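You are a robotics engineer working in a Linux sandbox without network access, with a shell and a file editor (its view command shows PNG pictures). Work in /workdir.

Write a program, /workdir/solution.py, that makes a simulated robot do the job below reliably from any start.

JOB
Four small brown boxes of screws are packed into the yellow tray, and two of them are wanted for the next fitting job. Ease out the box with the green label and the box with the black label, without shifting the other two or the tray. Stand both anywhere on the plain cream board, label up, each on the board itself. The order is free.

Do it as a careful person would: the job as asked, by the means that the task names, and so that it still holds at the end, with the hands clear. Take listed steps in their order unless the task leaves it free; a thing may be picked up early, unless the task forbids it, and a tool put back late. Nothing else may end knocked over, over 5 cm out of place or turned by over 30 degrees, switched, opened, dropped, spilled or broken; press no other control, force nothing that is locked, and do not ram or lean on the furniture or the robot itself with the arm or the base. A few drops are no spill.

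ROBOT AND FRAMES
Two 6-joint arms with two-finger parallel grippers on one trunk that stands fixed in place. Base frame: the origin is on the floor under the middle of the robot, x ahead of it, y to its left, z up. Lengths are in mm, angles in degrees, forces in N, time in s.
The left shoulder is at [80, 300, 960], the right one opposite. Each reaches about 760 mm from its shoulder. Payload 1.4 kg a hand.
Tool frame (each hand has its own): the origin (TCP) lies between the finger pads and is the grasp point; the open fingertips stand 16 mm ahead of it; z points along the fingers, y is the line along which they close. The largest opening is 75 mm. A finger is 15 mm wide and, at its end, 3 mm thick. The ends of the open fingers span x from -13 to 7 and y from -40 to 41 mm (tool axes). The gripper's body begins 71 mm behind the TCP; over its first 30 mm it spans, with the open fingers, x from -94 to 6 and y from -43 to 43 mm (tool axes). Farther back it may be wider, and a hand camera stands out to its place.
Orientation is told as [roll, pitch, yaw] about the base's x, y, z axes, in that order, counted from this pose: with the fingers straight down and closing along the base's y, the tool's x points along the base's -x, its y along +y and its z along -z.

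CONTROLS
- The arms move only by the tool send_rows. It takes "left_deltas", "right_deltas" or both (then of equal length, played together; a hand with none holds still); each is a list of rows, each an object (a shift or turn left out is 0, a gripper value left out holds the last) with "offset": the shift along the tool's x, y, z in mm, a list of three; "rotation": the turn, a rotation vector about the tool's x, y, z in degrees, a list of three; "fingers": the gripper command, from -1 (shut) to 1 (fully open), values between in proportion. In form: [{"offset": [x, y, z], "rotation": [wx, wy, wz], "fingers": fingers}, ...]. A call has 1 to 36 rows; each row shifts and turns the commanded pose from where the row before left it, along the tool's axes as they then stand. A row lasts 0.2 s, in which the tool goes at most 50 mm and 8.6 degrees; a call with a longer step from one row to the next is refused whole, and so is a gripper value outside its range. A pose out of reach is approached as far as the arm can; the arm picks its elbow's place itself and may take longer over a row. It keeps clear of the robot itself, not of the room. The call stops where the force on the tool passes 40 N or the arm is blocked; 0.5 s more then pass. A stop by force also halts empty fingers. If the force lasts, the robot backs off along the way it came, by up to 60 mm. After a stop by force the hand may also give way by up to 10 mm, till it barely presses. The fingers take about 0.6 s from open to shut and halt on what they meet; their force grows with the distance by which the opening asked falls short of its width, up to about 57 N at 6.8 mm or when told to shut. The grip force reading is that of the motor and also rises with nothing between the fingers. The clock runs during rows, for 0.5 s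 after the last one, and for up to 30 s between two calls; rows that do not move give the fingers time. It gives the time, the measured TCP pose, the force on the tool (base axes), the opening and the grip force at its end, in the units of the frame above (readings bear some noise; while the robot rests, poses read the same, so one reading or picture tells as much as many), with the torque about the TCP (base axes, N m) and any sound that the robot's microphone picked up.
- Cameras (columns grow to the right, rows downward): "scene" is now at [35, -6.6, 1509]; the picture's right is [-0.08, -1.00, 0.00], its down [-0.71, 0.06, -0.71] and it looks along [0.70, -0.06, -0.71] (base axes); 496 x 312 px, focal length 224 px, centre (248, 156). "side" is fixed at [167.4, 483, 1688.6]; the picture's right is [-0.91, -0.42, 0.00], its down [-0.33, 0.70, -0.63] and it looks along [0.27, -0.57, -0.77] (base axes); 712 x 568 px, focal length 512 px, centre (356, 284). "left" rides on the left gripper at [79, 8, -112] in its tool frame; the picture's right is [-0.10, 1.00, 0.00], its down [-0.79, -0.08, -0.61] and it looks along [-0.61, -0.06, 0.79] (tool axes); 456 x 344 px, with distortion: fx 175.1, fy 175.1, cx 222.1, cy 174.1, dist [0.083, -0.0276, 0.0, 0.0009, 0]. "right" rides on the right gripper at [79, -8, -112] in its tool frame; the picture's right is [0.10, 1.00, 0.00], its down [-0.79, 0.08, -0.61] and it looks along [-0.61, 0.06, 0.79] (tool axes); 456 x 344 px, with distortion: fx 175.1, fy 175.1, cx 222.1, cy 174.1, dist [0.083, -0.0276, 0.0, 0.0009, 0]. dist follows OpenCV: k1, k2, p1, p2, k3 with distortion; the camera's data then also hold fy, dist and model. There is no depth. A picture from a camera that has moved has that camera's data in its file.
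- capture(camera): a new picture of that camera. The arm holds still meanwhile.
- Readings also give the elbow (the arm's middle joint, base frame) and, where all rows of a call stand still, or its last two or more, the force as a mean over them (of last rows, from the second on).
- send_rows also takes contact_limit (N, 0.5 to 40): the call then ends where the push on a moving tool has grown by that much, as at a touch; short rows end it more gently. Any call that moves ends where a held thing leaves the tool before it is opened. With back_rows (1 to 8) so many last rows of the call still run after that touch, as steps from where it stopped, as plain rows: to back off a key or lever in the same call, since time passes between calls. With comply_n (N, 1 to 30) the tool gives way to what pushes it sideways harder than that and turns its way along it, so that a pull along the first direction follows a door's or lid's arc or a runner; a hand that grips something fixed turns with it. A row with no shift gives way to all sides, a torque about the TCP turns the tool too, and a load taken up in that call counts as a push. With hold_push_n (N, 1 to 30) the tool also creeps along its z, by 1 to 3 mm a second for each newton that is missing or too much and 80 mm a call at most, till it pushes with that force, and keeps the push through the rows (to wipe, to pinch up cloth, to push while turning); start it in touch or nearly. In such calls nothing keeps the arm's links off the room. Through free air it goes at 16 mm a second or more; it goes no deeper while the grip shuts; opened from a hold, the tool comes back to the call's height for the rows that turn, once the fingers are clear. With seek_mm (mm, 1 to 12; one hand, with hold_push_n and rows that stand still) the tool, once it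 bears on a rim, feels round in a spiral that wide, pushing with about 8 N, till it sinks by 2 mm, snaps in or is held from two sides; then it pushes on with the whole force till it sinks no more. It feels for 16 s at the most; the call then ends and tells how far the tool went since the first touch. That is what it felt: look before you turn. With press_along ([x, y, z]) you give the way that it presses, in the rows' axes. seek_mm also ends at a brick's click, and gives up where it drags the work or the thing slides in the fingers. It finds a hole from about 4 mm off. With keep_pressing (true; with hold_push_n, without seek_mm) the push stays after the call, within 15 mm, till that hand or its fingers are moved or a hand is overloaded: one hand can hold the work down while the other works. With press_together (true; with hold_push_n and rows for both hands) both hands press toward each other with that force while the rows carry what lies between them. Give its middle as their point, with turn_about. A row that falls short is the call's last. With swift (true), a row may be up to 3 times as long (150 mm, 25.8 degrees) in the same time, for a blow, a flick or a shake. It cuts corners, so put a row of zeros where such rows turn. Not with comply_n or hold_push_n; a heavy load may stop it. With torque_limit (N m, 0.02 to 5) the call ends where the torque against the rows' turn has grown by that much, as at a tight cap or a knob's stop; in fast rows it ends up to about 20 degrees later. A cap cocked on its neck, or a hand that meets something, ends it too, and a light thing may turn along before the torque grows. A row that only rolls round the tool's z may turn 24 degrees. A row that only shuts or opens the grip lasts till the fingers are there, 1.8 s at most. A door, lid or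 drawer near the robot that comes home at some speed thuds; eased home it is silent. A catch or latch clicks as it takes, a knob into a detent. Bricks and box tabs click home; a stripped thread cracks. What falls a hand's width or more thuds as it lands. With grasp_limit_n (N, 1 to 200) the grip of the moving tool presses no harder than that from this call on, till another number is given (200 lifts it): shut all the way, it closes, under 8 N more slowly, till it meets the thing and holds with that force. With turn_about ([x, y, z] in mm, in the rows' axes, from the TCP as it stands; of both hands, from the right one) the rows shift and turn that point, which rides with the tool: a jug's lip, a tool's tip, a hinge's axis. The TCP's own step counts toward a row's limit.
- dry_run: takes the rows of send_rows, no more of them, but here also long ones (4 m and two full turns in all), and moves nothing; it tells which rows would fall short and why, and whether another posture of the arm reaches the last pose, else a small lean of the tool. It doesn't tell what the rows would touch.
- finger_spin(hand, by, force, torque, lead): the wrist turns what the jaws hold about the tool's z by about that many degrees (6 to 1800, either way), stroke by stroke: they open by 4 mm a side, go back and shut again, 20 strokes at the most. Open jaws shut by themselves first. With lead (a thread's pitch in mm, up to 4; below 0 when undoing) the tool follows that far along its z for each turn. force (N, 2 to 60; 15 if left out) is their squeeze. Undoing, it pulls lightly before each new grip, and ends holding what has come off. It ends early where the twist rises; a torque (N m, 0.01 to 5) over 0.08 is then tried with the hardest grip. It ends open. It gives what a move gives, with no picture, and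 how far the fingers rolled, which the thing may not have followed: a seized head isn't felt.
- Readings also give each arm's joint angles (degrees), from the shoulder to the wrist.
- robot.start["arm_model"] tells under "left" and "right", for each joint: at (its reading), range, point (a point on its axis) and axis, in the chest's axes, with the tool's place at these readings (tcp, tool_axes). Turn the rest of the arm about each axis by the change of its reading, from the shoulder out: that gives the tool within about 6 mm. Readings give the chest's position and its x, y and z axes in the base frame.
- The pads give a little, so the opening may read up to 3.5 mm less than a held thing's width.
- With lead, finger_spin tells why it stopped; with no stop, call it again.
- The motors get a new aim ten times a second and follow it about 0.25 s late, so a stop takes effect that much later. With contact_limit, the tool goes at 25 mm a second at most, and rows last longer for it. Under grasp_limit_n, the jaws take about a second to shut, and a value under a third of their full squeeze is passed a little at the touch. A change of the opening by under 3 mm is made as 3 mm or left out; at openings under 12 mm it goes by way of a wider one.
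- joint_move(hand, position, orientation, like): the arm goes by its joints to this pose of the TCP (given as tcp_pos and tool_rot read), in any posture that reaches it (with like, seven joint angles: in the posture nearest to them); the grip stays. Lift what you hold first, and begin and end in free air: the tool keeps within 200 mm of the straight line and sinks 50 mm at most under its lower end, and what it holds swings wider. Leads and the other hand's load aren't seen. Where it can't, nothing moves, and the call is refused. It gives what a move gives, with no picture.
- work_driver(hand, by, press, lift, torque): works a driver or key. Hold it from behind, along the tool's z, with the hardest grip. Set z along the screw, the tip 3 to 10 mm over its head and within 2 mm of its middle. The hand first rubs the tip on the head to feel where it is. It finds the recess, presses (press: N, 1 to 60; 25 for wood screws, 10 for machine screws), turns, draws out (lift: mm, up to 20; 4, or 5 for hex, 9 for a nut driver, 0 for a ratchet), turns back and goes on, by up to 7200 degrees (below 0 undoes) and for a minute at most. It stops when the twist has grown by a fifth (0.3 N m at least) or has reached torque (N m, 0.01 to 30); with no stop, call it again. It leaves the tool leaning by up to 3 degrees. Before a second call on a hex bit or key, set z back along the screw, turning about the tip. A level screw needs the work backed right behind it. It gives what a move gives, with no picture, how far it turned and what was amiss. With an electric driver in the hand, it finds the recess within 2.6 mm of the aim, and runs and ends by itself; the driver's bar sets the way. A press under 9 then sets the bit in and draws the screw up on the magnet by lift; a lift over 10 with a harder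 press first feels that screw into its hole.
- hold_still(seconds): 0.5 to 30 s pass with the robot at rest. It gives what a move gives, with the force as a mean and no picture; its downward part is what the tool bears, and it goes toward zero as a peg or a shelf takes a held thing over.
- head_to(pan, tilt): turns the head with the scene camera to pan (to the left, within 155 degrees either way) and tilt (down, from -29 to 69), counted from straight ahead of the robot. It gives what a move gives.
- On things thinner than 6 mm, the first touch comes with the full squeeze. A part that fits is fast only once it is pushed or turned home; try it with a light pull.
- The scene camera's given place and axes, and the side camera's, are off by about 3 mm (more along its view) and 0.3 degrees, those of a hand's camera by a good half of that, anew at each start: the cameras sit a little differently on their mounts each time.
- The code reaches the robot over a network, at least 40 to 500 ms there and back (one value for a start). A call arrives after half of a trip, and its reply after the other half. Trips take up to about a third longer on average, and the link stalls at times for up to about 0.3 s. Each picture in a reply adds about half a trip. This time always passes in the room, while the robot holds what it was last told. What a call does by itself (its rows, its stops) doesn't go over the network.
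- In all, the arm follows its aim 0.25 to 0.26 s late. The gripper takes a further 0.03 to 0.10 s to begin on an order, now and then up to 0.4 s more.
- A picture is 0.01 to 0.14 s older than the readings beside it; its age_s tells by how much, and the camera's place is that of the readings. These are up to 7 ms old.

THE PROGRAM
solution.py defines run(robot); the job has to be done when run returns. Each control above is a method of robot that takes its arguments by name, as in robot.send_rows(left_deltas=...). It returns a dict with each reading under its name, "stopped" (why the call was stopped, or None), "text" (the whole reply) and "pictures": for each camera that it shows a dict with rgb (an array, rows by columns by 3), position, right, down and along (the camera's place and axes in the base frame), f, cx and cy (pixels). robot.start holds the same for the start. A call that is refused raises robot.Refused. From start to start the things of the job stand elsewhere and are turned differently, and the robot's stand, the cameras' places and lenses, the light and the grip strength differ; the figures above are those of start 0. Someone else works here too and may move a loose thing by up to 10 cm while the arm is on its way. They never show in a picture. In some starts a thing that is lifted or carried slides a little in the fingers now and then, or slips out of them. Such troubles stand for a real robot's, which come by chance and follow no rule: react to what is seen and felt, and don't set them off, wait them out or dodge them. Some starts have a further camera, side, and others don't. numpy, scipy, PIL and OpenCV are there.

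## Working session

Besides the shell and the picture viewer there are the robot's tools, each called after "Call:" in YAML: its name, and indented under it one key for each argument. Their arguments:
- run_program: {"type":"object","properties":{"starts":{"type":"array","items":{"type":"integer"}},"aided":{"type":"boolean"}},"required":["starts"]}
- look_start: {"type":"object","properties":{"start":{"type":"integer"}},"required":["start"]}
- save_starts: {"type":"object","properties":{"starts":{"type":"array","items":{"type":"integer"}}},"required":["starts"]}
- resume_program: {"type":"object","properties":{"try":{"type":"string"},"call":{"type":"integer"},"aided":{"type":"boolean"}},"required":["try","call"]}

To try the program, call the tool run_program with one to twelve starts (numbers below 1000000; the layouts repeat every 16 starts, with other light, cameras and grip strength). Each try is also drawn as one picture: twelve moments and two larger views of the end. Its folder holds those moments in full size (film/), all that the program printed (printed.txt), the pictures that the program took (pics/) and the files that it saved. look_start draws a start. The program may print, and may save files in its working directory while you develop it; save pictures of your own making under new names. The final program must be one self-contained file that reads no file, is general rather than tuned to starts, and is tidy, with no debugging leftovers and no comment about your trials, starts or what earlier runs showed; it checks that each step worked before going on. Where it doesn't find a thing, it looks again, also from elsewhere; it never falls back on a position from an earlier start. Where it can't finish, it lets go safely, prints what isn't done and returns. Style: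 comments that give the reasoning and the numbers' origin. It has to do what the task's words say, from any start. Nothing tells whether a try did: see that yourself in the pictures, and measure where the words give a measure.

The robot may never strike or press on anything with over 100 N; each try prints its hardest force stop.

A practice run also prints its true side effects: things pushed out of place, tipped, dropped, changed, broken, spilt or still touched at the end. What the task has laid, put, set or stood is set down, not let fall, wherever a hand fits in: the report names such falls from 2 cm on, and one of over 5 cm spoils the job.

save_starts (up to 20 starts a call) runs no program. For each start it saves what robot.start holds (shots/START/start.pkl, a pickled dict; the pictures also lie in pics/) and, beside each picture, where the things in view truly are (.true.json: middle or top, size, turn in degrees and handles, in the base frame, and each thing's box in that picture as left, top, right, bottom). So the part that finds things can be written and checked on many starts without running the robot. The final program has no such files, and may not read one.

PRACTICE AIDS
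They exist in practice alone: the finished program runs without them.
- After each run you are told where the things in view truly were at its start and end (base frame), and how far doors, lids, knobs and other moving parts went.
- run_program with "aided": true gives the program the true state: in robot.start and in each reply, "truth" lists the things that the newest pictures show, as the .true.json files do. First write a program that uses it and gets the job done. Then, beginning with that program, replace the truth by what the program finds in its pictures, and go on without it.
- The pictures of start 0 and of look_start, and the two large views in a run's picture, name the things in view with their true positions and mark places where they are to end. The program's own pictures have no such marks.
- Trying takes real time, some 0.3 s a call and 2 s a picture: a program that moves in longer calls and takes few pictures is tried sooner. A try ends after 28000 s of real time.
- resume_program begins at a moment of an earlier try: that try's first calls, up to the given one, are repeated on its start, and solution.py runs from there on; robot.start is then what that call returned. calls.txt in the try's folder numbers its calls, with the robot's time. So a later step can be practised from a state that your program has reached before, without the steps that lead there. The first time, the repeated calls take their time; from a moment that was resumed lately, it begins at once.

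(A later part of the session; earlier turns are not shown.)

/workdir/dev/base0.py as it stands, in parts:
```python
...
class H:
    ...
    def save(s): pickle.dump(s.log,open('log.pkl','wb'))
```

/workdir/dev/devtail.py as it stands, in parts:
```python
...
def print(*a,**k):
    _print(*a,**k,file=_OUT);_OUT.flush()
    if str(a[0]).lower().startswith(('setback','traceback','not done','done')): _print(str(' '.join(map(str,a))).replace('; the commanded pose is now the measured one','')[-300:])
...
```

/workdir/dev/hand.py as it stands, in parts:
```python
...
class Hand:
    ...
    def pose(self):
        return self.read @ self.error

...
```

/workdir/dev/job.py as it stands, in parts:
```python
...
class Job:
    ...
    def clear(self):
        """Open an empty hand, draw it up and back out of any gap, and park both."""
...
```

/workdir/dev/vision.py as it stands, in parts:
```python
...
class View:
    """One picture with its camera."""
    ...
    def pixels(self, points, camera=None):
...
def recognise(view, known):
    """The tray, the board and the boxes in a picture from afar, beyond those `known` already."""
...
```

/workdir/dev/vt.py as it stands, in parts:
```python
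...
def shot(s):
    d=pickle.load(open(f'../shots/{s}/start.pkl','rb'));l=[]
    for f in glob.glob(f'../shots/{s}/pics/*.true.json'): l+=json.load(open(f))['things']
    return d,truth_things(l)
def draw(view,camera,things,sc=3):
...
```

```bash
cd /workdir; cat dev/hand.py; cat dev/devtail.py
```

```text
# ---------------------------------------------------------------------------
# The arm and its hand
# ---------------------------------------------------------------------------
FINGERS_DOWN = np.diag([-1.0, 1.0, -1.0])
FULL_OPENING = 75.0
# The joints act as springs of 80 (arm) and 10 (wrist) N m a radian, and friction holds
# each at rest within this many degrees of its command. Both follow from how far the
# joint readings trail the command, with and without a load. A newton at the fingers
# pulls them down by some 6 mm, so a box of screws has to be allowed for.
STIFFNESS = np.array([80.0, 80.0, 80.0, 10.0, 10.0, 10.0])
FRICTION = np.array([0.3, 0.7, 0.6, 0.5, 0.4, 0.25])
# Half width of the two shut fingers (second row) along the tool's z (first row),
# measured in the hand camera on their face toward it, at tool x = 6.
WEDGE = np.array([[-43.0, -33.0, -23.0, -13.0, -3.0, 7.0], [20.7, 16.0, 11.2, 7.0, 5.0, 3.2]])


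class Setback(Exception):
    """A step did not work out; the job goes on from a fresh look."""


def hand_pose(p, yaw, tilt):
    """Jaws level, fingers pointing down and leaning forward by `tilt`."""
    return Pose(p, turn(UP * yaw) @ turn([0, -tilt, 0]) @ FINGERS_DOWN)


def between(a, b, share):
    return Pose(a.p + share * (b.p - a.p), a.R @ turn(share * rotvec(a.R.T @ b.R)))


def difference(goal, now):
    return np.r_[goal.p - now.p, rotvec(goal.R @ now.R.T)]


class Arm:
    """The geometry of one arm, from the robot's own model of it."""

    def __init__(self, start, side):
        model = {key: np.array(value) for key, value in start["arm_model"][side].items()}
        self.used = model["range"][:, 0] < model["range"][:, 1]
        self.zero = model["at"][self.used]
        self.points = model["point"][self.used] + start["chest position"]
        self.axes = [axis / np.linalg.norm(axis) for axis in model["axis"][self.used]]
        self.tool = Pose(model["tcp"] + start["chest position"], frame(model["tool_axes"]))
        base, shoulder, elbow, wrist, _, roll = self.points
        self.base = np.array([base[0], base[1], shoulder[2]])
        self.shoulder_out = np.linalg.norm(shoulder - self.base)
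        self.length = np.linalg.norm(elbow - shoulder) + np.linalg.norm(wrist - elbow)
        # The hand swings sideways about a knuckle, where the last two axes cross. The
        # wrist's pitch axis lies `wrist_back` behind that and `wrist_up` toward the hand's back.
        knuckle = roll + self.axes[5] * ((self.points[4] - roll) @ self.axes[5])
        self.knuckle = self.tool.into(knuckle)
        self.wrist_up = abs((wrist - knuckle) @ self.axes[4])
        self.wrist_back = np.sqrt(np.sum((wrist - knuckle) ** 2) - self.wrist_up ** 2)

    def forward(self, angles):
        """The tool's pose, and how it shifts and turns for one degree of each joint."""
        link, hinges = IDENTITY, []
        for angle, point, axis in zip(angles - self.zero, self.points, self.axes):
            hinges.append((link.out(point), link.R @ axis))
            swing = turn(axis * angle)
            link = link @ Pose(point - swing @ point, swing)
        tool = link @ self.tool
        return tool, np.transpose([np.r_[np.radians(np.cross(axis, tool.p - point)), axis]
                                   for point, axis in hinges])

    def solve(self, pose, angles):
        """The joint angles for `pose`, by damped Newton steps from `angles`."""
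        for _ in range(12):
            tool, rates = self.forward(angles)
            step = np.linalg.solve(rates.T @ rates + 0.002 * np.eye(6), rates.T @ difference(pose, tool))
            angles = angles + np.clip(step, -8, 8)
            if np.abs(step).max() < 0.005:
                break
        return angles

    def sag(self, angles):
        """The degrees by which each joint must lead to bear one newton at the fingers."""
        lever = np.degrees(self.forward(angles)[1][2]) / 1000
        return np.degrees(lever / STIFFNESS)

    def reserve(self, pose):
        """How much of the arm's stretch is left at this pose (mm)."""
        x, y, up = pose.out(self.knuckle) - self.base
        out = np.hypot(x, y)
        lean = np.arctan2(pose.R[:2, 2] @ (x, y) / out, -pose.R[2, 2])
        sin, cos = np.sin(lean), np.cos(lean)
        return self.length - np.hypot(out - self.shoulder_out - self.wrist_back * sin + self.wrist_up * cos,
                                      up + self.wrist_back * cos + self.wrist_up * sin)

    def heading(self, point):
        """The yaw at which the hand points straight outward at this place."""
        return np.degrees(np.arctan2(point[1] - self.base[1], point[0] - self.base[0]))


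class Hand:
    """One arm's hand. `read` is what its motors tell, `pose` where it truly is."""

    def __init__(self, robot, side):
        self.robot, self.side, self.arm = robot, side, Arm(robot.start, side)
        self.note(robot.start)
        self.aim = self.read
        self.error = IDENTITY
        self.load = 0.0
        self.nominal_mount = self.read.inverse() @ View(robot.start["pictures"][side]).camera
        self.mount = self.nominal_mount
        self.calibrated = False
        self.engaged = False

    def note(self, reply):
        lean = Rotation.from_euler("xyz", reply[self.side + "_tool_rot"], degrees=True)
        self.read = Pose(reply[self.side + "_tcp_pos"], lean.as_matrix() @ FINGERS_DOWN)
        self.angles = np.array(reply[self.side + "_joint angles"])[self.arm.used]
        self.gap = reply[self.side + "_finger_gap"]
        self.squeeze = reply[self.side + "_finger_force"]

    @property
    def holds_box(self):
        """The pads give, so the opening reads up to 3.5 mm under the box's width."""
        return self.squeeze > 8 and -5 < self.gap - BOX[1] < 3

    @property
    def pose(self):
        return self.read @ self.error

    def place_at(self, pose):
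        """Take note that the hand was seen to be at `pose`."""
        # The motors and the head camera are each off by 15 mm at most.
        if np.linalg.norm(pose.p - self.read.p) > 40:
            raise Setback("the things have been moved")
        self.error = self.read.inverse() @ pose

    def send(self, rows, **limits):
        for first in range(0, len(rows), 36):
            reply = self.robot.send_rows(**{self.side + "_deltas": rows[first:first + 36]}, **limits)
            self.note(reply)
            if reply["stopped"]:
                self.aim = self.read
                raise Setback(reply["stopped"])
            if "out of reach" in reply["text"]:
                # The remaining rows were dropped, and the command leads by the load alone.
                angles, _ = self.leads()
                self.aim, _ = self.arm.forward(angles + self.load * self.arm.sag(angles))
                raise Setback("a pose is out of the arm's reach")

    def leads(self):
        """The joint angles, and by how much the command is ahead of each."""
        angles = self.arm.solve(self.read, self.angles)
        return angles, self.arm.solve(self.aim, angles) - angles

    def weigh(self):
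        """The load that best explains the joints' leads (N, good to about 0.7)."""
        angles, leads = self.leads()
        per_newton = self.arm.sag(angles) / FRICTION
        return per_newton @ (leads / FRICTION) / (per_newton @ per_newton)

    def move(self, *poses, speed=170, load=None, opening=None):
        """Go through these true poses, starting and ending gently; `load` is the one at the end.

        The command leads each joint by what its share of the load and its friction take.
        """
        path = [self.read, *(pose @ self.error.inverse() for pose in poses)]
        # A degree of turn counts as 6 mm, which keeps a row well under its 8.6 degrees.
        marks = np.cumsum([0] + [max(np.linalg.norm(b.p - a.p), 1e-6,
                                     6 * np.linalg.norm(rotvec(a.R.T @ b.R)))
                                 for a, b in zip(path, path[1:])])
        load = self.load if load is None else load
        strides = np.ones(int(marks[-1] / (0.2 * speed) + abs(load - self.load)) + 2)
        strides[[0, -1]] = 0.5
        angles, leads = self.leads()
        drag = np.clip(leads - self.load * self.arm.sag(angles), -2 * FRICTION, 2 * FRICTION)
        rows = []
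        for share in np.cumsum(strides) / strides.sum():
            done = share * marks[-1]
            leg = int(np.clip(np.searchsorted(marks, done) - 1, 0, len(poses) - 1))
            goal = between(path[leg], path[leg + 1], (done - marks[leg]) / (marks[leg + 1] - marks[leg]))
            change = self.arm.solve(goal, angles) - angles
            angles = angles + change
            # Three quarters of the friction, so that a joint which runs easier does not overshoot.
            # What it proved to need beyond that is kept for small corrections, and fades on the way.
            way = np.sign(change)
            drag += way * np.clip(0.75 * FRICTION - way * drag, -0.15 * np.abs(change), 6 * np.abs(change))
            borne = self.load + share * (load - self.load)
            rows += self.rows_to(self.arm.forward(angles + drag + borne * self.arm.sag(angles))[0])
        if opening is not None:
            rows[0]["fingers"] = 2 * opening / FULL_OPENING - 1
        self.load = load
        self.send(rows)

    def rows_to(self, aim):
        """The row that takes the command to `aim`, or several if it would be too long."""
        start, rows = self.aim, []
        whole = difference(aim, start)
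        count = int(max(np.linalg.norm(whole[:3]) / 48, np.linalg.norm(whole[3:]) / 8.3)) + 1
        for share in np.arange(1, count + 1) / count:
            there = between(start, aim, share)
            step, self.aim = self.aim.inverse() @ there, there
            rows.append({"offset": step.p.tolist(), "rotation": rotvec(step.R).tolist()})
        return rows

    def set_opening(self, opening, **limits):
        self.send([{"fingers": 2 * opening / FULL_OPENING - 1}, {"offset": [0, 0, 0]}], **limits)

    def view(self):
        view = View(self.robot.capture(camera=self.side)["pictures"][self.side])
        self.read = view.camera @ self.nominal_mount.inverse()
        view.camera, view.mount = self.pose @ self.mount, self.mount
        mask_hand(view, self.pose, self.gap)
        return view

    def calibrate(self, view):
        """Find how the camera sits on its mount, from the outline of the shut fingers.

        It is off by up to about 3 mm, as much as a finger has to spare between two boxes.
        """
        z = np.arange(WEDGE[0, 0], WEDGE[0, -1])
        half = np.interp(z, *WEDGE)
        shifts = np.array([(0, y, z) for y in np.arange(-6, 6.1, 0.2)
                           for z in np.arange(-8, 8.1, 0.5)])
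        light = np.log(view.rgb.mean(2) + 10)

        def light_at(y):
            points = np.stack([np.full_like(z, 6), y, z], 1) + shifts[:, None]
            return view.read(light, view.pixels(self.pose.out(points)))

        contrast = [np.clip(light_at(side * (half + 0.7)) - light_at(side * (half - 0.7)), -0.1, 0.5)
                    for side in (-1, 1)]
        best = (contrast[0] + contrast[1]).mean(1).argmax()
        print("CAL", shifts[best], contrast[0][best].mean().round(2), contrast[1][best].mean().round(2))  # DEV
        if min(side[best].mean() for side in contrast) < 0.1:
            return
        # Only the part across the line of sight can be seen, and only it matters.
        sight = np.array([6.0, 0.0, -10.0]) - self.mount.p
        shift = shifts[best] - sight * (shifts[best] @ sight) / (sight @ sight)
        self.mount, self.calibrated = self.mount.shifted(-shift), True
        view.camera, view.mount = self.pose @ self.mount, self.mount


# ----- development only -----
import pickle, traceback
np.set_printoptions(precision=1, suppress=True, linewidth=200)
_NAMES={'box of three and a half by sixteen screws':'green','box of five by seventy screws':'black','box of four by forty screws':'purple','box of four by thirty screws':'blue','cream panel offcut':'board','parts tray':'tray'}
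_LOG=[];_N=[0]
_OUT=open('dev.txt','w');_print=print
def print(*a,**k):
    _print(*a,**k,file=_OUT);_OUT.flush()
    if str(a[0]).lower().startswith(('setback','traceback','not done','done')): _print(str(' '.join(map(str,a))).replace('; the commanded pose is now the measured one','')[-300:])
_TR={}
def dev_show(tag, view, camera, things, tally, hand=None):
    _N[0]+=1
    e=''
    if hand is not None and tag!='held':
        pose=camera@hand.mount.inverse()
        e=f"err {pose.p-hand.read.p} {rotvec(pose.R@hand.read.R.T)} step {difference(pose,hand.pose)}"
    print(f" #{_N[0]} {tag} {e}",' '.join(f"{t.name}:{q[0]/max(q[1],1e-9):.2f}/{q[1]:.0f}" + (f"{t.pose.p.round()}{t.pose.yaw:.0f}" if tag=='survey' else '') for t,q in zip(things,tally) if q[1]>0))
    _LOG.append(('show',_N[0],tag,view.rgb.astype('uint8'),view.free.astype('f2'),view.focal,view.centre,view.dist,camera.p,camera.R,[(t.name,t.pose.p,t.pose.R) for t in things],
        dict(prior=(view.camera.p,view.camera.R),mount=(view.mount.p,view.mount.R),truth=dict(_TR),read=hand and (hand.read.p,hand.read.R))))
class _Spy:
    def __init__(s,r):
        s._r=r;s.start=r.start;s.Refused=r.Refused;s.T={};s.n=0;_LOG.append(('call','start',{},r.start));s.truth(r.start)
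    def truth(s,r):
        for t in r.get('truth',[]):
            n=_NAMES.get(t['name'])
            if n:
                v=(t['centre'],round(wrap(t['yaw']+0.5)-0.5),t.get('tilt'))
                if s.T.get(n)!=v: print('   TRUTH',n,*v)
                s.T[n]=v;_TR[n]=t
    def __getattr__(s,name):
        f=getattr(s._r,name)
        def g(**kw):
            r=f(**kw);s.n+=1;_LOG.append(('call',name,kw,r))
            if name=='send_rows':
                side='right' if 'right_deltas' in kw else 'left'
                snd=[l for l in r['text'].split('\n') if 'sound' in l or 'heard' in l]
                print(f"[{s.n}] t={r['clock']} {side[0]} {len(kw[side+'_deltas'])} rows",r[side+'_tcp_pos'],r[side+'_tool_rot'],'F',r[side+'_contact_force'],'gap',r[side+'_finger_gap'],r[side+'_finger_force'],'STOP '+str(r['stopped']) if r['stopped'] else '',*snd)
            s.truth(r)
            return r
        return g
_run=run
def run(robot):
    try: _run(_Spy(robot))
    except Exception: print(traceback.format_exc())
    pickle.dump(_LOG,open('log.pkl','wb'))
```

View /workdir/runs/016_start25/film.png

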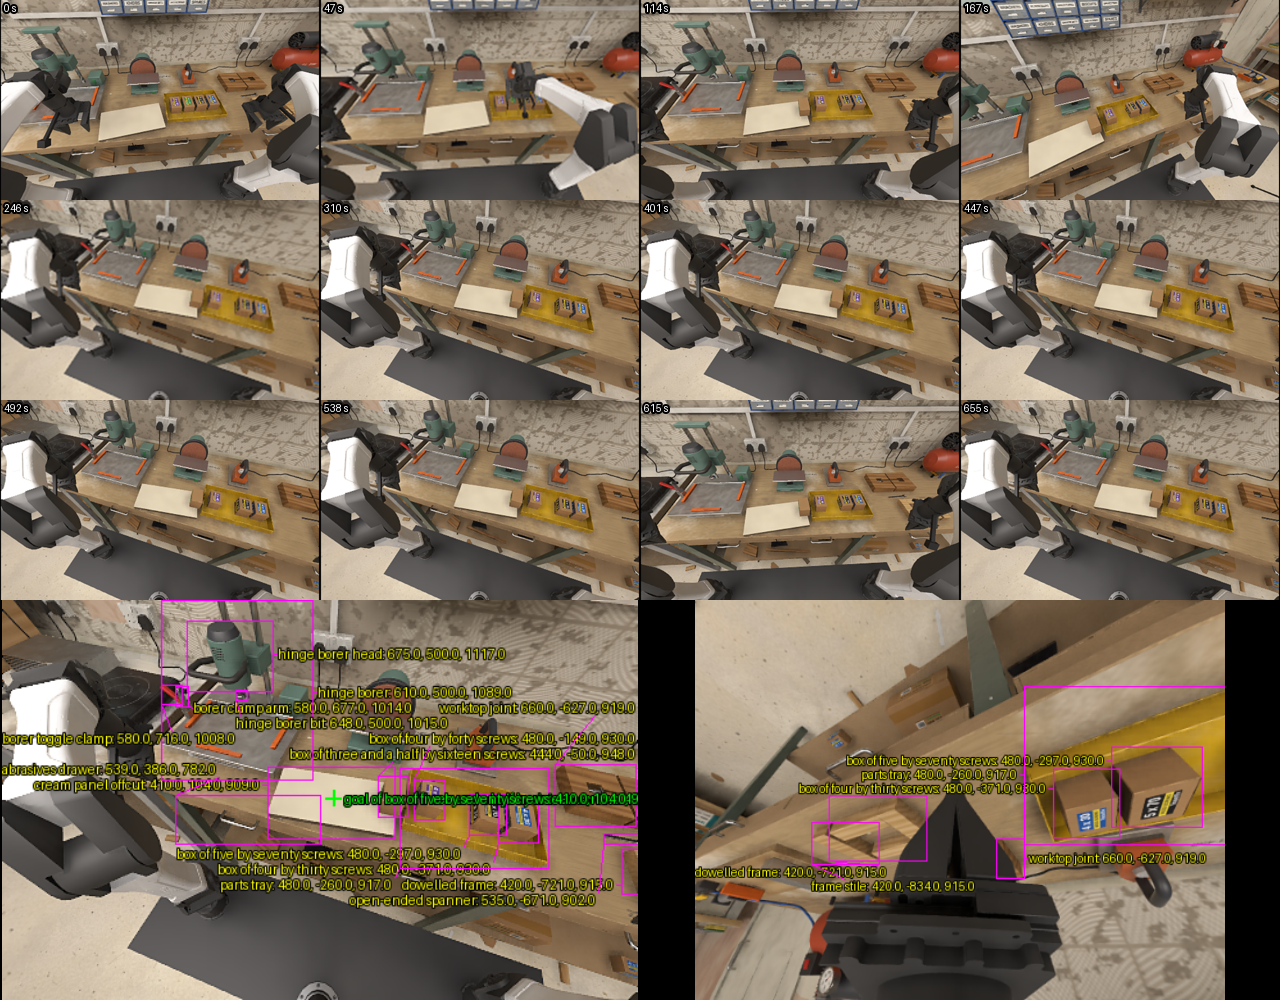

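```bash
cd /workdir; ls runs/016_start25/pics | grep png | head -80 | tr '\n' ' '; cat runs/016_start25/printed.txt | head -30; sed -n 1,70p runs/016_start25/calls.txt | cut -c1-150; cat dev/mont.py
```

```text
000_left.png 000_right.png 000_scene.png 000_side.png 003_scene.png 006_right.png 008_right.png 011_right.png 013_right.png 015_right.png 017_right.png 026_scene.png 029_right.png 031_right.png 034_right.png 036_right.png 038_right.png 040_right.png 045_right.png 052_scene.png 055_scene.png 058_scene.png 059_side.png 062_left.png 066_right.png 070_scene.png 073_scene.png 075_scene.png 076_side.png 079_left.png 083_right.png 087_scene.png 089_scene.png 091_scene.png 092_side.png 095_left.png 099_right.png 102_scene.png 104_scene.png 106_scene.png 107_side.png 110_left.png 113_right.png 117_scene.png 119_scene.png 121_scene.png 122_side.png 124_left.png 128_right.png 132_scene.png 134_scene.png 136_scene.png 137_side.png 139_left.png 143_right.png 146_scene.png 148_scene.png 150_scene.png 151_side.png 153_left.png 157_right.png 160_scene.png 162_scene.png 164_scene.png 165_side.png 167_left.png 171_right.png 174_scene.png 176_scene.png 178_scene.png 179_side.png 181_left.png 184_right.png 188_scene.png 190_scene.png 192_scene.png 193_side.png 195_left.png 198_right.png 202_scene.png Setback: stopped in row 5 (right hand): the held thing left the tool; the commanded pose is now the measured one
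Setback: stopped in row 9 (right hand): the held thing left the tool; the commanded pose is now the measured one
Setback: not found: green
Setback: not found: green
Setback: not found: green
Setback: not found: green
Setback: not found: green
Setback: not found: green
Setback: not found: green
Setback: not found: green
Setback: not found: green
Setback: not found: green
Setback: not found: green
Setback: not found: green
Not done: the box with the green label was not seen standing on the board.
Not done: the box with the black label was not seen standing on the board.
1 2.4 s send_rows
2 3.5 s head_to
3 3.6 s capture
4 12.4 s send_rows
5 12.5 s capture
6 16.2 s send_rows
7 16.3 s capture
8 19.1 s send_rows
9 19.2 s capture
10 20.5 s send_rows
11 20.5 s capture
12 21.9 s send_rows
13 21.9 s capture
14 23.2 s send_rows
15 23.3 s capture
16 25.0 s send_rows
17 26.2 s send_rows
18 28.7 s send_rows
19 30.9 s send_rows
20 33.5 s send_rows
21 34.6 s head_to
22 34.6 s capture
23 42.0 s send_rows
24 42.1 s capture
25 45.1 s send_rows
26 45.2 s capture
27 47.5 s send_rows
28 47.5 s capture
29 48.8 s send_rows
30 48.9 s capture
31 50.2 s send_rows
32 50.3 s capture
33 51.6 s send_rows
34 51.6 s capture
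35 53.6 s send_rows
36 54.7 s send_rows
37 56.9 s send_rows
38 57.0 s capture
39 61.4 s send_rows
40 63.6 s send_rows
41 67.0 s send_rows
42 68.0 s head_to
43 68.1 s capture
44 75.1 s head_to
45 75.2 s capture
46 81.0 s head_to
47 81.0 s capture
48 85.3 s capture
49 92.6 s send_rows
50 92.7 s capture
51 97.0 s send_rows
52 104.2 s send_rows
53 104.2 s capture
54 108.7 s send_rows
55 114.1 s head_to
56 114.2 s capture
57 120.9 s head_to
58 121.0 s capture
59 126.7 s head_to
60 126.8 s capture
61 131.2 s capture
62 138.5 s send_rows
63 138.6 s capture
64 143.0 s send_rows
65 150.1 s send_rows
66 150.2 s capture
67 154.5 s send_rows
68 160.1 s head_to
69 160.2 s capture
70 166.7 s head_to
import sys
from PIL import Image, ImageDraw
def mont(files,out,cols=3,scale=1.4,rot=False):
    ims=[Image.open(f).convert('RGB') if isinstance(f,str) else Image.fromarray(f) for f in files]
    w=int(max(i.size[0] for i in ims)*scale);h=int(max(i.size[1] for i in ims)*scale)
    W=Image.new('RGB',(w*cols,h*((len(ims)+cols-1)//cols)))
    for j,i in enumerate(ims):
        i=i.resize((int(i.size[0]*scale),int(i.size[1]*scale)),Image.LANCZOS)
        if rot: i=i.rotate(180)
        if isinstance(files[j],str): ImageDraw.Draw(i).text((3,3),'/'.join(files[j].split('/')[-3::2]),fill=(255,0,255))
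        W.paste(i,((j%cols)*w,(j//cols)*h))
    W.save(out)
if __name__=='__main__':
    mont(sys.argv[4:],sys.argv[1],int(sys.argv[2]),float(sys.argv[3]))
```

```bash
cd /workdir; P=runs/016_start25/pics; python3 dev/mont.py /tmp/m.png 2 1.5 $P/040_right.png $P/045_right.png $P/066_right.png $P/062_left.png; python3 -c "
from PIL import Image
a=Image.open('$P/059_side.png');print(a.size)
"; ls runs/016_start25; cat runs/016_start25/calls.txt | wc -l
```

```text
(712, 568)
calls.txt
film
film.png
pics
printed.txt
solution.py
210
```

View /tmp/m.png

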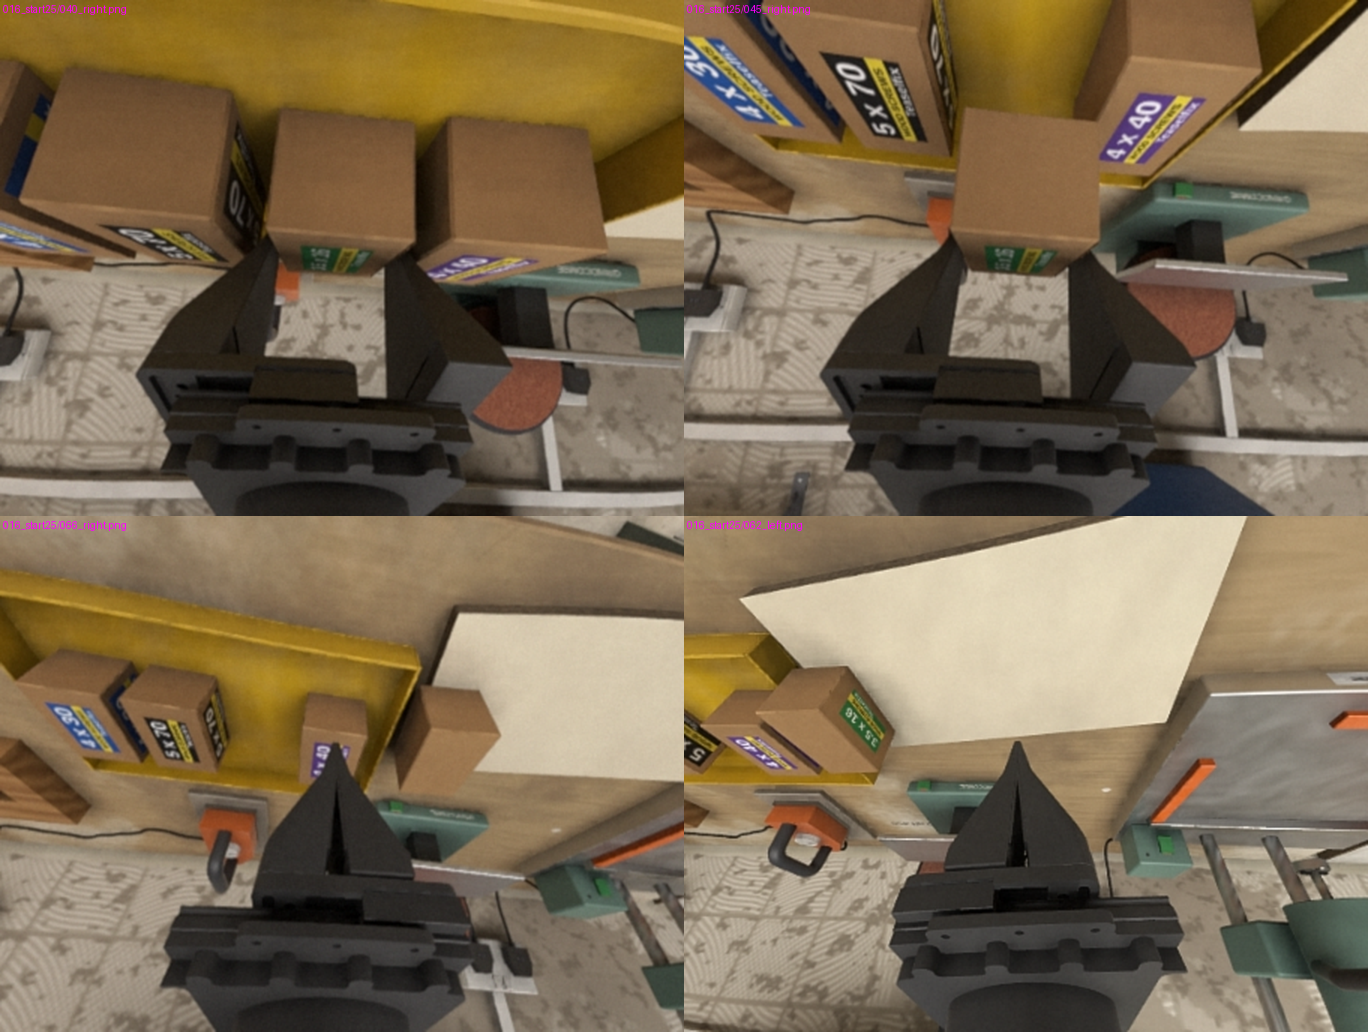

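```bash
cd /workdir; ls runs | sed 's/_.*//' | sort | uniq -c | tr '\n' ' '; echo; for d in runs/*; do n=$(grep -c "left the tool" $d/printed.txt 2>/dev/null); if [ "${n:-0}" -gt 0 ]; then echo "$d: $(grep 'left the tool' $d/printed.txt | sed 's/.*stopped in row \([0-9]*\).*/row \1/' | tr '\n' ' ') | $(tail -1 $d/printed.txt | cut -c1-60)"; fi; done; cat dev/t12.py dev/t14.py dev/vt.py; ls shots | tr '\n' ' '
```

```text
      2 002       1 003       3 004       6 005       1 006       6 007       2 008       8 009      12 010       1 011       5 012       3 013       1 014       1 015      12 016 
runs/004_start3: row 6  | setback stopped in row 6 (right hand): the held thing left t
runs/005_start2: row 4  | setback stopped in row 4 (right hand): the held thing left t
runs/005_start3: row 6  | setback stopped in row 6 (right hand): the held thing left t
runs/007_start3: row 8 row 3  |     self.sen
runs/008_start2: row 7 row 3  |           ~~~~~~~~~~~^^
runs/009_start2: row 6  | Done: both boxes stand on the board.
runs/009_start3: row 8  | Done: both boxes stand on the board.
runs/010_start12: row 7 row 5  | Done: both boxes stand on the board.
runs/010_start17: row 7 row 8 row 9  | Done: both boxes stand on the board.
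runs/010_start18: row 7  | Not done: the box with the black label was not seen standing
runs/011_start17: row 9  | Done: both boxes stand on the board.
runs/016_start23: row 4 row 9  | Done: both boxes stand on the board.
runs/016_start25: row 5 row 9  | Not done: the box with the black label was not seen standing
runs/016_start28: row 8  | Done: both boxes stand on the board.
# offline: recognise on every recorded survey picture
import sys,glob,time,pickle
import vision as V
from vt import *
log=[]
V.dev_show=lambda *a,**k:None
V.print=lambda *a,**k: log.append(f'{a[1][0]}{a[2]}/{a[3]}')
for f in sorted(glob.glob(f'/workdir/runs/{sys.argv[1]}/log.pkl')):
    T={};seen=set()
    for i,e in enumerate(pickle.load(open(f,'rb'))):
        if e[0]!='call': continue
        r=e[3];T.update(truth_things(r.get('truth',[])))
        if e[1]=='capture' and e[2]['camera'] in('scene','side'):
            cam=e[2]['camera'];pic=r['pictures'][cam]
            key=(cam,tuple(np.round(pic['along'],1)),tuple(np.round([T[n].pose.p[0] for n in ('green','black')])))
            if key in seen: continue
            seen.add(key);log.clear();t=time.time()
            th=V.recognise(V.View(pic),{})
            print(f.split('/')[-2],i,cam,f'{time.time()-t:.1f}s',*log,' '.join(f"{n}:{np.linalg.norm(x.pose.p-T[n].pose.p):.0f}" for n,x in th.items()),flush=True)
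import sys,time
import vision as V
from vt import *
log=[]
V.dev_show=lambda *a,**k:None
for s in range(16):
    d,T=shot(s)
    V.print=lambda *a,**k: log.append(f'{a[1][0]}{a[2]}/{a[3]}({np.linalg.norm((a[5]-T[a[1]].pose.p)[:2]):.0f}>{np.linalg.norm(a[4]-T[a[1]].pose.p):.0f})')
    for cam in ('scene','side'):
        log.clear()
        th=V.recognise(V.View(d['pictures'][cam]),{})
        print(s,cam,*log,' '.join(f"{n}:{np.linalg.norm(x.pose.p-T[n].pose.p):.0f}" for n,x in th.items()),flush=True)
from vision import *
import pickle,json,glob,time
np.set_printoptions(precision=1,suppress=True,linewidth=170)
NAMES={'box of three and a half by sixteen screws':'green','box of five by seventy screws':'black','box of four by forty screws':'purple','box of four by thirty screws':'blue','cream panel offcut':'board','parts tray':'tray'}
def truth_things(lst):
    o={}
    for t in lst:
        n=NAMES.get(t['name'])
        if n:
            size=BOARD if n=='board' else TRAY if n=='tray' else BOX
            p=np.array(t['centre']);p[2]=np.mean(t['foot_top_z'])
            o[n]=Thing(n,size,level(p,wrap(t['yaw']-90,180) if n=='tray' else wrap(t['yaw'],180) if n=='board' else wrap(t['yaw']-180)))
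    return o
def shot(s):
    d=pickle.load(open(f'../shots/{s}/start.pkl','rb'));l=[]
    for f in glob.glob(f'../shots/{s}/pics/*.true.json'): l+=json.load(open(f))['things']
    return d,truth_things(l)
def draw(view,camera,things,sc=3):
    im=cv2.resize(view.rgb,None,fx=sc,fy=sc,interpolation=cv2.INTER_CUBIC).clip(0,255).astype('uint8')
    im[cv2.resize(view.free,None,fx=sc,fy=sc)<.5,2]=120
    for t,(local,found,normal,_,w) in zip(things,edge_marks(view,camera,things,3)):
        if not len(local): continue
        px=view.pixels(t.pose.out(local),camera)
        for p,f,n,ww in zip(px,found,normal,w):
            ok=ww>.1 and np.linalg.norm(p-f)<1.2
            d=n[::-1]*(1,-1)*2
            cv2.line(im,tuple((((p-d)+.5)*sc*16-8).astype(int)),tuple((((p+d)+.5)*sc*16-8).astype(int)),(0,255,255) if ok else (255,0,0),1,cv2.LINE_AA,4)
    return im
0 1 10 11 12 13 14 15 2 3 4 5 6 7 8 9 
```

```bash
cd /workdir; P=runs/016_start24/pics; python3 dev/mont.py /tmp/m.png 2 1.4 $P/005_scene.png $P/008_scene.png $P/011_scene.png $P/023_scene.png; cat runs/016_start24/printed.txt; ls $P | grep png | tr '\n' ' '
```

```text
Setback: not found: green, tray
Done: both boxes stand on the board.
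000_left.png 000_right.png 000_scene.png 000_side.png 005_scene.png 008_scene.png 011_scene.png 012_side.png 015_left.png 019_right.png 023_scene.png 026_right.png 028_right.png 031_right.png 033_right.png 035_right.png 037_right.png 040_right.png 045_right.png 047_right.png 050_right.png 059_scene.png 062_scene.png 065_right.png 067_right.png 070_right.png 072_right.png 074_right.png 076_right.png 083_right.png 086_right.png 088_right.png 096_scene.png 
```

View /tmp/m.png

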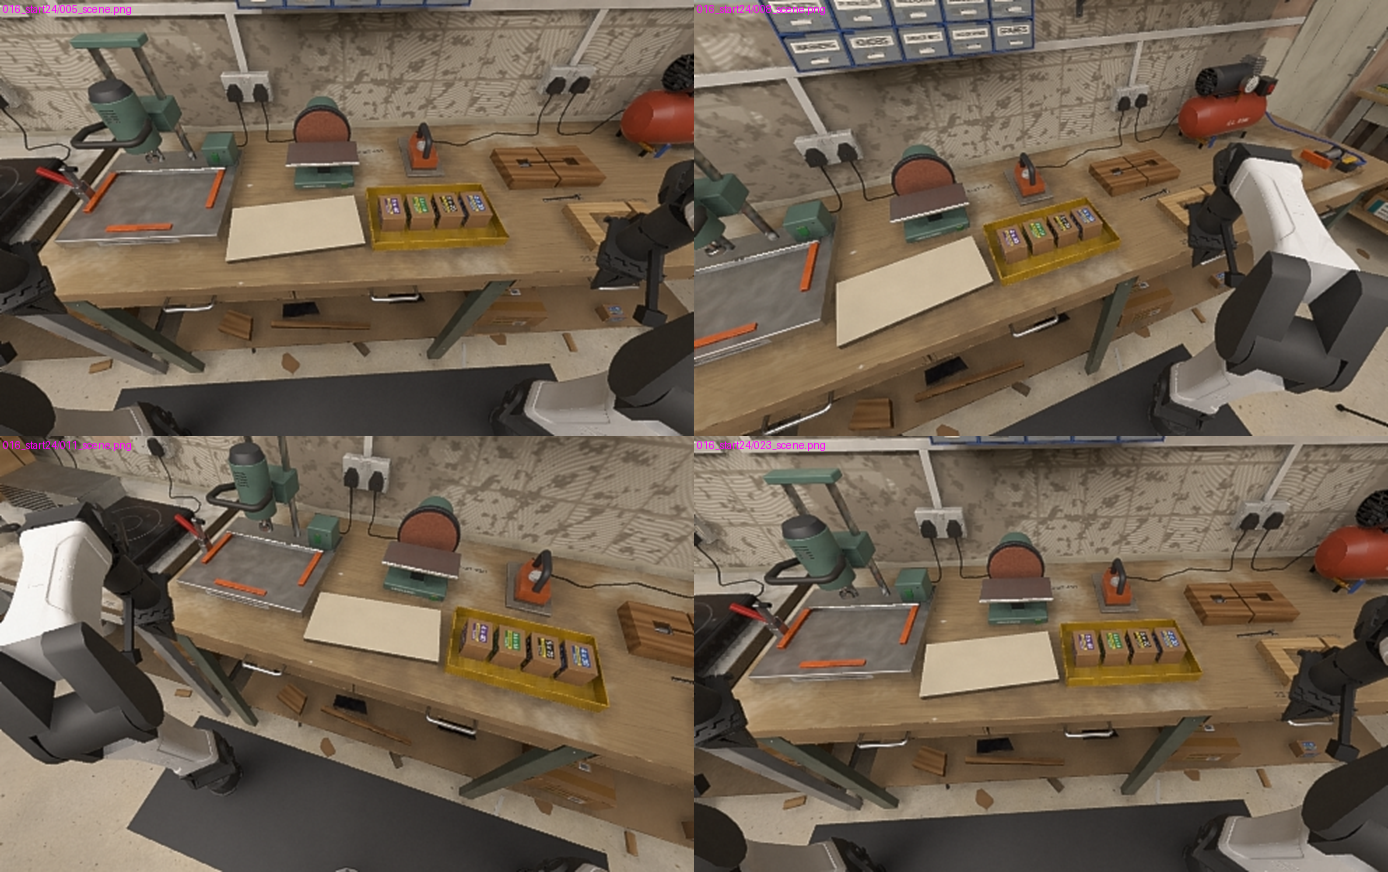

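```bash
cd /workdir/dev; cat ../runs/016_start24/pics/005_scene.json; cat > t22.py <<'EOF'
import sys,json,time
import vision as V
from vt import *
from PIL import Image
log=[]
V.dev_show=lambda *a,**k:None
V.print=lambda *a,**k: log.append(f'{a[1][0]}{a[2]}/{a[3]}{a[4][:2].round()}{a[5][:2].round()}')
def load(f):
    d=json.load(open(f.replace('.png','.json')));d['rgb']=np.array(Image.open(f).convert('RGB'));return d
_s=V.search
def spy(view,patterns,*a):
    r=_s(view,patterns,*a)
    log.append('['+' '.join(f'{m[1][:3]}{m[0]:.2f}' for m in r[:5])+']')
    return r
V.search=spy
if __name__=='__main__':
  for f in sys.argv[1:]:
    log.clear();th=V.recognise(V.View(load(f)),{})
    print(f.split('/')[-3][4:],f.split('/')[-1],*log,len(th),flush=True)
EOF
python3 t22.py ../runs/016_start24/pics/0{05,08,11,23,59,62,96}_scene.png ../runs/016_start24/pics/012_side.png
```

```text
{"position": [31.0, -4.1, 1502.2], "right": [-0.0531, -0.9986, 0.0], "down": [-0.7639, 0.0406, -0.644], "along": [0.6431, -0.0342, -0.765], "f": 202.4, "cx": 248.0, "cy": 156.0, "age_s": 0.035}start24 005_scene.png [gre0.87 pur0.83 blu0.80 bla0.76 bla0.45] [tra0.97] t0.97/0.7[ 520. -261.][ 528. -264.] [boa0.92 boa0.59 boa0.49 boa0.46 boa0.44] b0.92/1.0[505. 106.][502. 111.] 1
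start24 008_scene.png [gre0.85 pur0.83 blu0.79 bla0.73 bla0.45] [tra0.97] t0.97/0.68[ 523. -261.][ 528. -264.] [boa0.94 boa0.59 boa0.47 boa0.46] b0.94/1.0[506. 109.][510. 112.] 1
start24 011_scene.png [gre0.91 blu0.87 pur0.84 bla0.84 bla0.44] [tra0.96] t0.96/0.68[ 521. -266.][ 528. -272.] [boa0.93 boa0.58 boa0.48 boa0.43] b0.93/0.98[506. 104.][511. 104.] 1
start24 023_scene.png [gre0.88 pur0.83 blu0.81 bla0.76 bla0.46] [tra0.97] t0.97/0.71[ 522. -261.][ 528. -264.] [boa0.92 boa0.59 boa0.49 boa0.46 boa0.44] b0.92/0.98[505. 106.][502. 111.] 6
start24 059_scene.png [gre0.88 pur0.83 blu0.81 bla0.76 bla0.45] [tra0.98] t0.98/0.69[ 522. -261.][ 528. -264.] [boa0.90 boa0.49 boa0.47 boa0.44] b0.9/1.0[505. 106.][511. 104.] 2
start24 062_scene.png [gre0.88 pur0.84 blu0.79 bla0.72 bla0.46] [tra0.97] t0.97/0.73[ 521. -260.][ 528. -264.] [boa0.92 boa0.47 boa0.44] b0.92/0.98[506. 109.][510. 112.] 6
start24 096_scene.png [gre0.87 pur0.82 blu0.81 bla0.79 bla0.45] [tra0.98] t0.98/0.79[ 522. -257.][ 528. -264.] [boa0.89 boa0.49 boa0.46 boa0.44] b0.89/0.98[505. 107.][510. 112.] 6
start24 012_side.png [pur0.96 gre0.94 bla0.91 bla0.43 bla0.43] [tra0.66] [boa0.87 boa0.55 boa0.47 boa0.41] b0.87/0.99[509. 102.][511. 104.] 1
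```

```bash
cd /workdir/dev; cat > t23.py <<'EOF'
from t22 import *
f=sys.argv[1]
v=V.View(load(f))
got={}
_f=V.fit
def spyfit(view,carrier,things,*a,**k):
    r=_f(view,carrier,things,*a,**k)
    if things[0].name=='tray' and 'x' not in got: got['x']=r
    return r
V.fit=spyfit
V.recognise(v,{})
im=draw(v,v.camera,got['x'][1],sc=8)
c=v.pixels(got['x'][1][0].pose.p)*8
Image.fromarray(im[int(c[1]-260):int(c[1]+260),int(c[0]-520):int(c[0]+520)]).save('/tmp/m.png')
print(got['x'][2])
EOF
python3 t23.py ../runs/016_start24/pics/005_scene.png
```

```text
[[23.9 34.3]
 [15.5 17. ]
 [18.  19.5]
 [16.  16. ]
 [16.  16. ]]
```

View /tmp/m.png

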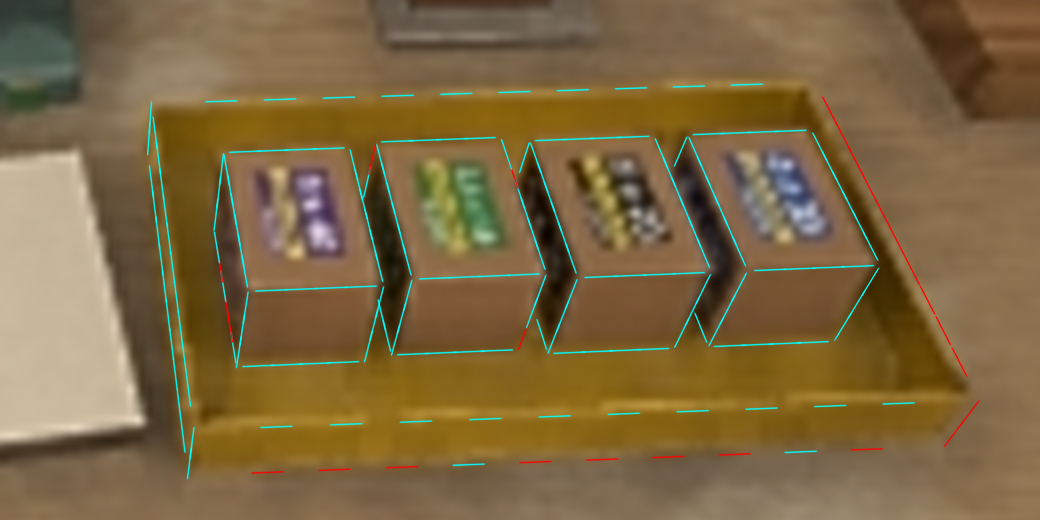

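Call:
save_starts:
  starts: [1000,1001,1002,1003,1004,1005,1006,1007,1008,1009,1010,1011,1012,1013,1014,1015,1016,1017,1018,1019]

```text
shots/1000: start.pkl, pics/000_scene.true.json, pics/000_right.true.json, pics/000_left.true.json, pics/000_side.true.json
shots/1001: start.pkl, pics/000_scene.true.json, pics/000_right.true.json, pics/000_left.true.json, pics/000_side.true.json
shots/1002: start.pkl, pics/000_scene.true.json, pics/000_right.true.json, pics/000_left.true.json, pics/000_side.true.json
shots/1003: start.pkl, pics/000_scene.true.json, pics/000_right.true.json, pics/000_left.true.json, pics/000_side.true.json
shots/1004: start.pkl, pics/000_scene.true.json, pics/000_right.true.json, pics/000_left.true.json, pics/000_side.true.json
shots/1005: start.pkl, pics/000_scene.true.json, pics/000_right.true.json, pics/000_left.true.json, pics/000_side.true.json
shots/1006: start.pkl, pics/000_scene.true.json, pics/000_right.true.json, pics/000_left.true.json, pics/000_side.true.json
shots/1007: start.pkl, pics/000_scene.true.json, pics/000_right.true.json, pics/000_left.true.json, pics/000_side.true.json
shots/1008: start.pkl, pics/000_scene.true.json, pics/000_right.true.json, pics/000_left.true.json, pics/000_side.true.json
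shots/1009: start.pkl, pics/000_scene.true.json, pics/000_right.true.json, pics/000_left.true.json, pics/000_side.true.json
shots/1010: start.pkl, pics/000_scene.true.json, pics/000_right.true.json, pics/000_left.true.json, pics/000_side.true.json
shots/1011: start.pkl, pics/000_scene.true.json, pics/000_right.true.json, pics/000_left.true.json, pics/000_side.true.json
shots/1012: start.pkl, pics/000_scene.true.json, pics/000_right.true.json, pics/000_left.true.json, pics/000_side.true.json
shots/1013: start.pkl, pics/000_scene.true.json, pics/000_right.true.json, pics/000_left.true.json, pics/000_side.true.json
shots/1014: start.pkl, pics/000_scene.true.json, pics/000_right.true.json, pics/000_left.true.json, pics/000_side.true.json
shots/1015: start.pkl, pics/000_scene.true.json, pics/000_right.true.json, pics/000_left.true.json, pics/000_side.true.json
shots/1016: start.pkl, pics/000_scene.true.json, pics/000_right.true.json, pics/000_left.true.json, pics/000_side.true.json
shots/1017: start.pkl, pics/000_scene.true.json, pics/000_right.true.json, pics/000_left.true.json, pics/000_side.true.json
shots/1018: start.pkl, pics/000_scene.true.json, pics/000_right.true.json, pics/000_left.true.json, pics/000_side.true.json
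shots/1019: start.pkl, pics/000_scene.true.json, pics/000_right.true.json, pics/000_left.true.json, pics/000_side.true.json
```

```bash
cd /workdir/dev; cat > t24.py <<'EOF'
import sys,time
import vision as V
from vt import *
log=[]
V.dev_show=lambda *a,**k:None
for s in sys.argv[1:]:
    d,T=shot(s)
    V.print=lambda *a,**k: log.append(f'{a[1][0]}{a[2]}/{a[3]}({np.linalg.norm(a[4]-T[a[1]].pose.p):.0f})')
    out=[]
    for cam in ('scene','side'):
        if cam not in d['pictures']: continue
        log.clear()
        th=V.recognise(V.View(d['pictures'][cam]),{})
        out+=[cam,*log,str(len(th)),'max',f"{max([0]+[np.linalg.norm(x.pose.p-T[n].pose.p) for n,x in th.items()]):.0f}"]
    print(s,*out,flush=True)
EOF
(python3 t24.py $(seq 1000 1009) > /tmp/a.txt & python3 t24.py $(seq 1010 1019) > /tmp/b.txt; wait); cat /tmp/a.txt /tmp/b.txt
```

```text
1000 scene t0.72/0.83(3) b0.9/0.98(3) 5 max 3 side t0.88/0.94(1) b0.87/0.99(2) 6 max 2
1001 scene t0.97/0.76(2) b0.92/1.0(1) 6 max 3 side t0.91/0.98(2) b0.84/1.0(1) 6 max 2
1002 scene t0.95/0.86(5) b0.71/0.81(19) 5 max 5 side b0.88/0.96(1) 1 max 1
1003 scene t0.72/0.87(5) b0.92/1.0(4) 5 max 5 side t0.9/0.89(4) b0.82/1.0(5) 6 max 5
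1004 scene t0.71/0.84(15) b0.76/0.9(11) 5 max 16 side t0.84/0.94(7) b0.79/0.99(6) 6 max 7
1005 scene t0.71/0.7(2) b0.89/1.0(2) 5 max 2 side t0.91/0.88(7) 5 max 8
1006 scene t0.95/0.92(7) b0.71/0.74(13) 5 max 7 side t0.85/0.9(5) b0.82/1.0(3) 6 max 5
1007 scene t0.71/0.86(3) b0.88/0.98(1) 5 max 3 side b0.82/0.87(2) 1 max 2
1008 scene t0.72/0.81(2) b0.93/1.0(3) 5 max 3 side b0.89/0.99(5) 1 max 5
1009 scene t0.96/0.78(8) b0.92/1.0(9) 6 max 10 side b0.89/0.89(8) 1 max 8
1010 scene t0.96/0.82(6) b0.81/1.0(7) 6 max 7 side b0.82/1.0(2) 1 max 2
1011 scene t0.72/0.69(3) b0.93/1.0(3) 1 max 3 side t0.91/0.85(12) b0.9/1.0(2) 6 max 12
1012 scene t0.71/0.73(5) b0.92/1.0(2) 5 max 5 side t0.95/0.79(1) b0.86/1.0(3) 6 max 3
1013 scene t0.96/0.81(6) 5 max 6 side b0.84/0.52(9) 0 max 0
1014 scene t0.97/0.72(10) b0.82/0.95(6) 6 max 10 side b0.84/0.93(3) 1 max 3
1015 scene t0.91/0.83(4) b0.9/1.0(6) 6 max 7 side t0.93/0.77(2) 5 max 3
1016 scene t0.71/0.71(4) b0.89/0.98(5) 5 max 8 side t0.89/0.9(5) b0.88/0.99(6) 6 max 6
1017 scene t0.95/0.77(5) b0.92/1.0(2) 6 max 5 side t0.96/0.91(1) b0.81/0.99(2) 6 max 2
1018 scene t0.95/0.8(5) b0.74/0.81(7) 5 max 8 side t0.96/0.89(4) 5 max 4
1019 scene t0.72/0.77(2) b0.92/1.0(1) 5 max 3 side t0.94/0.88(1) b0.83/1.0(3) 6 max 5
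```

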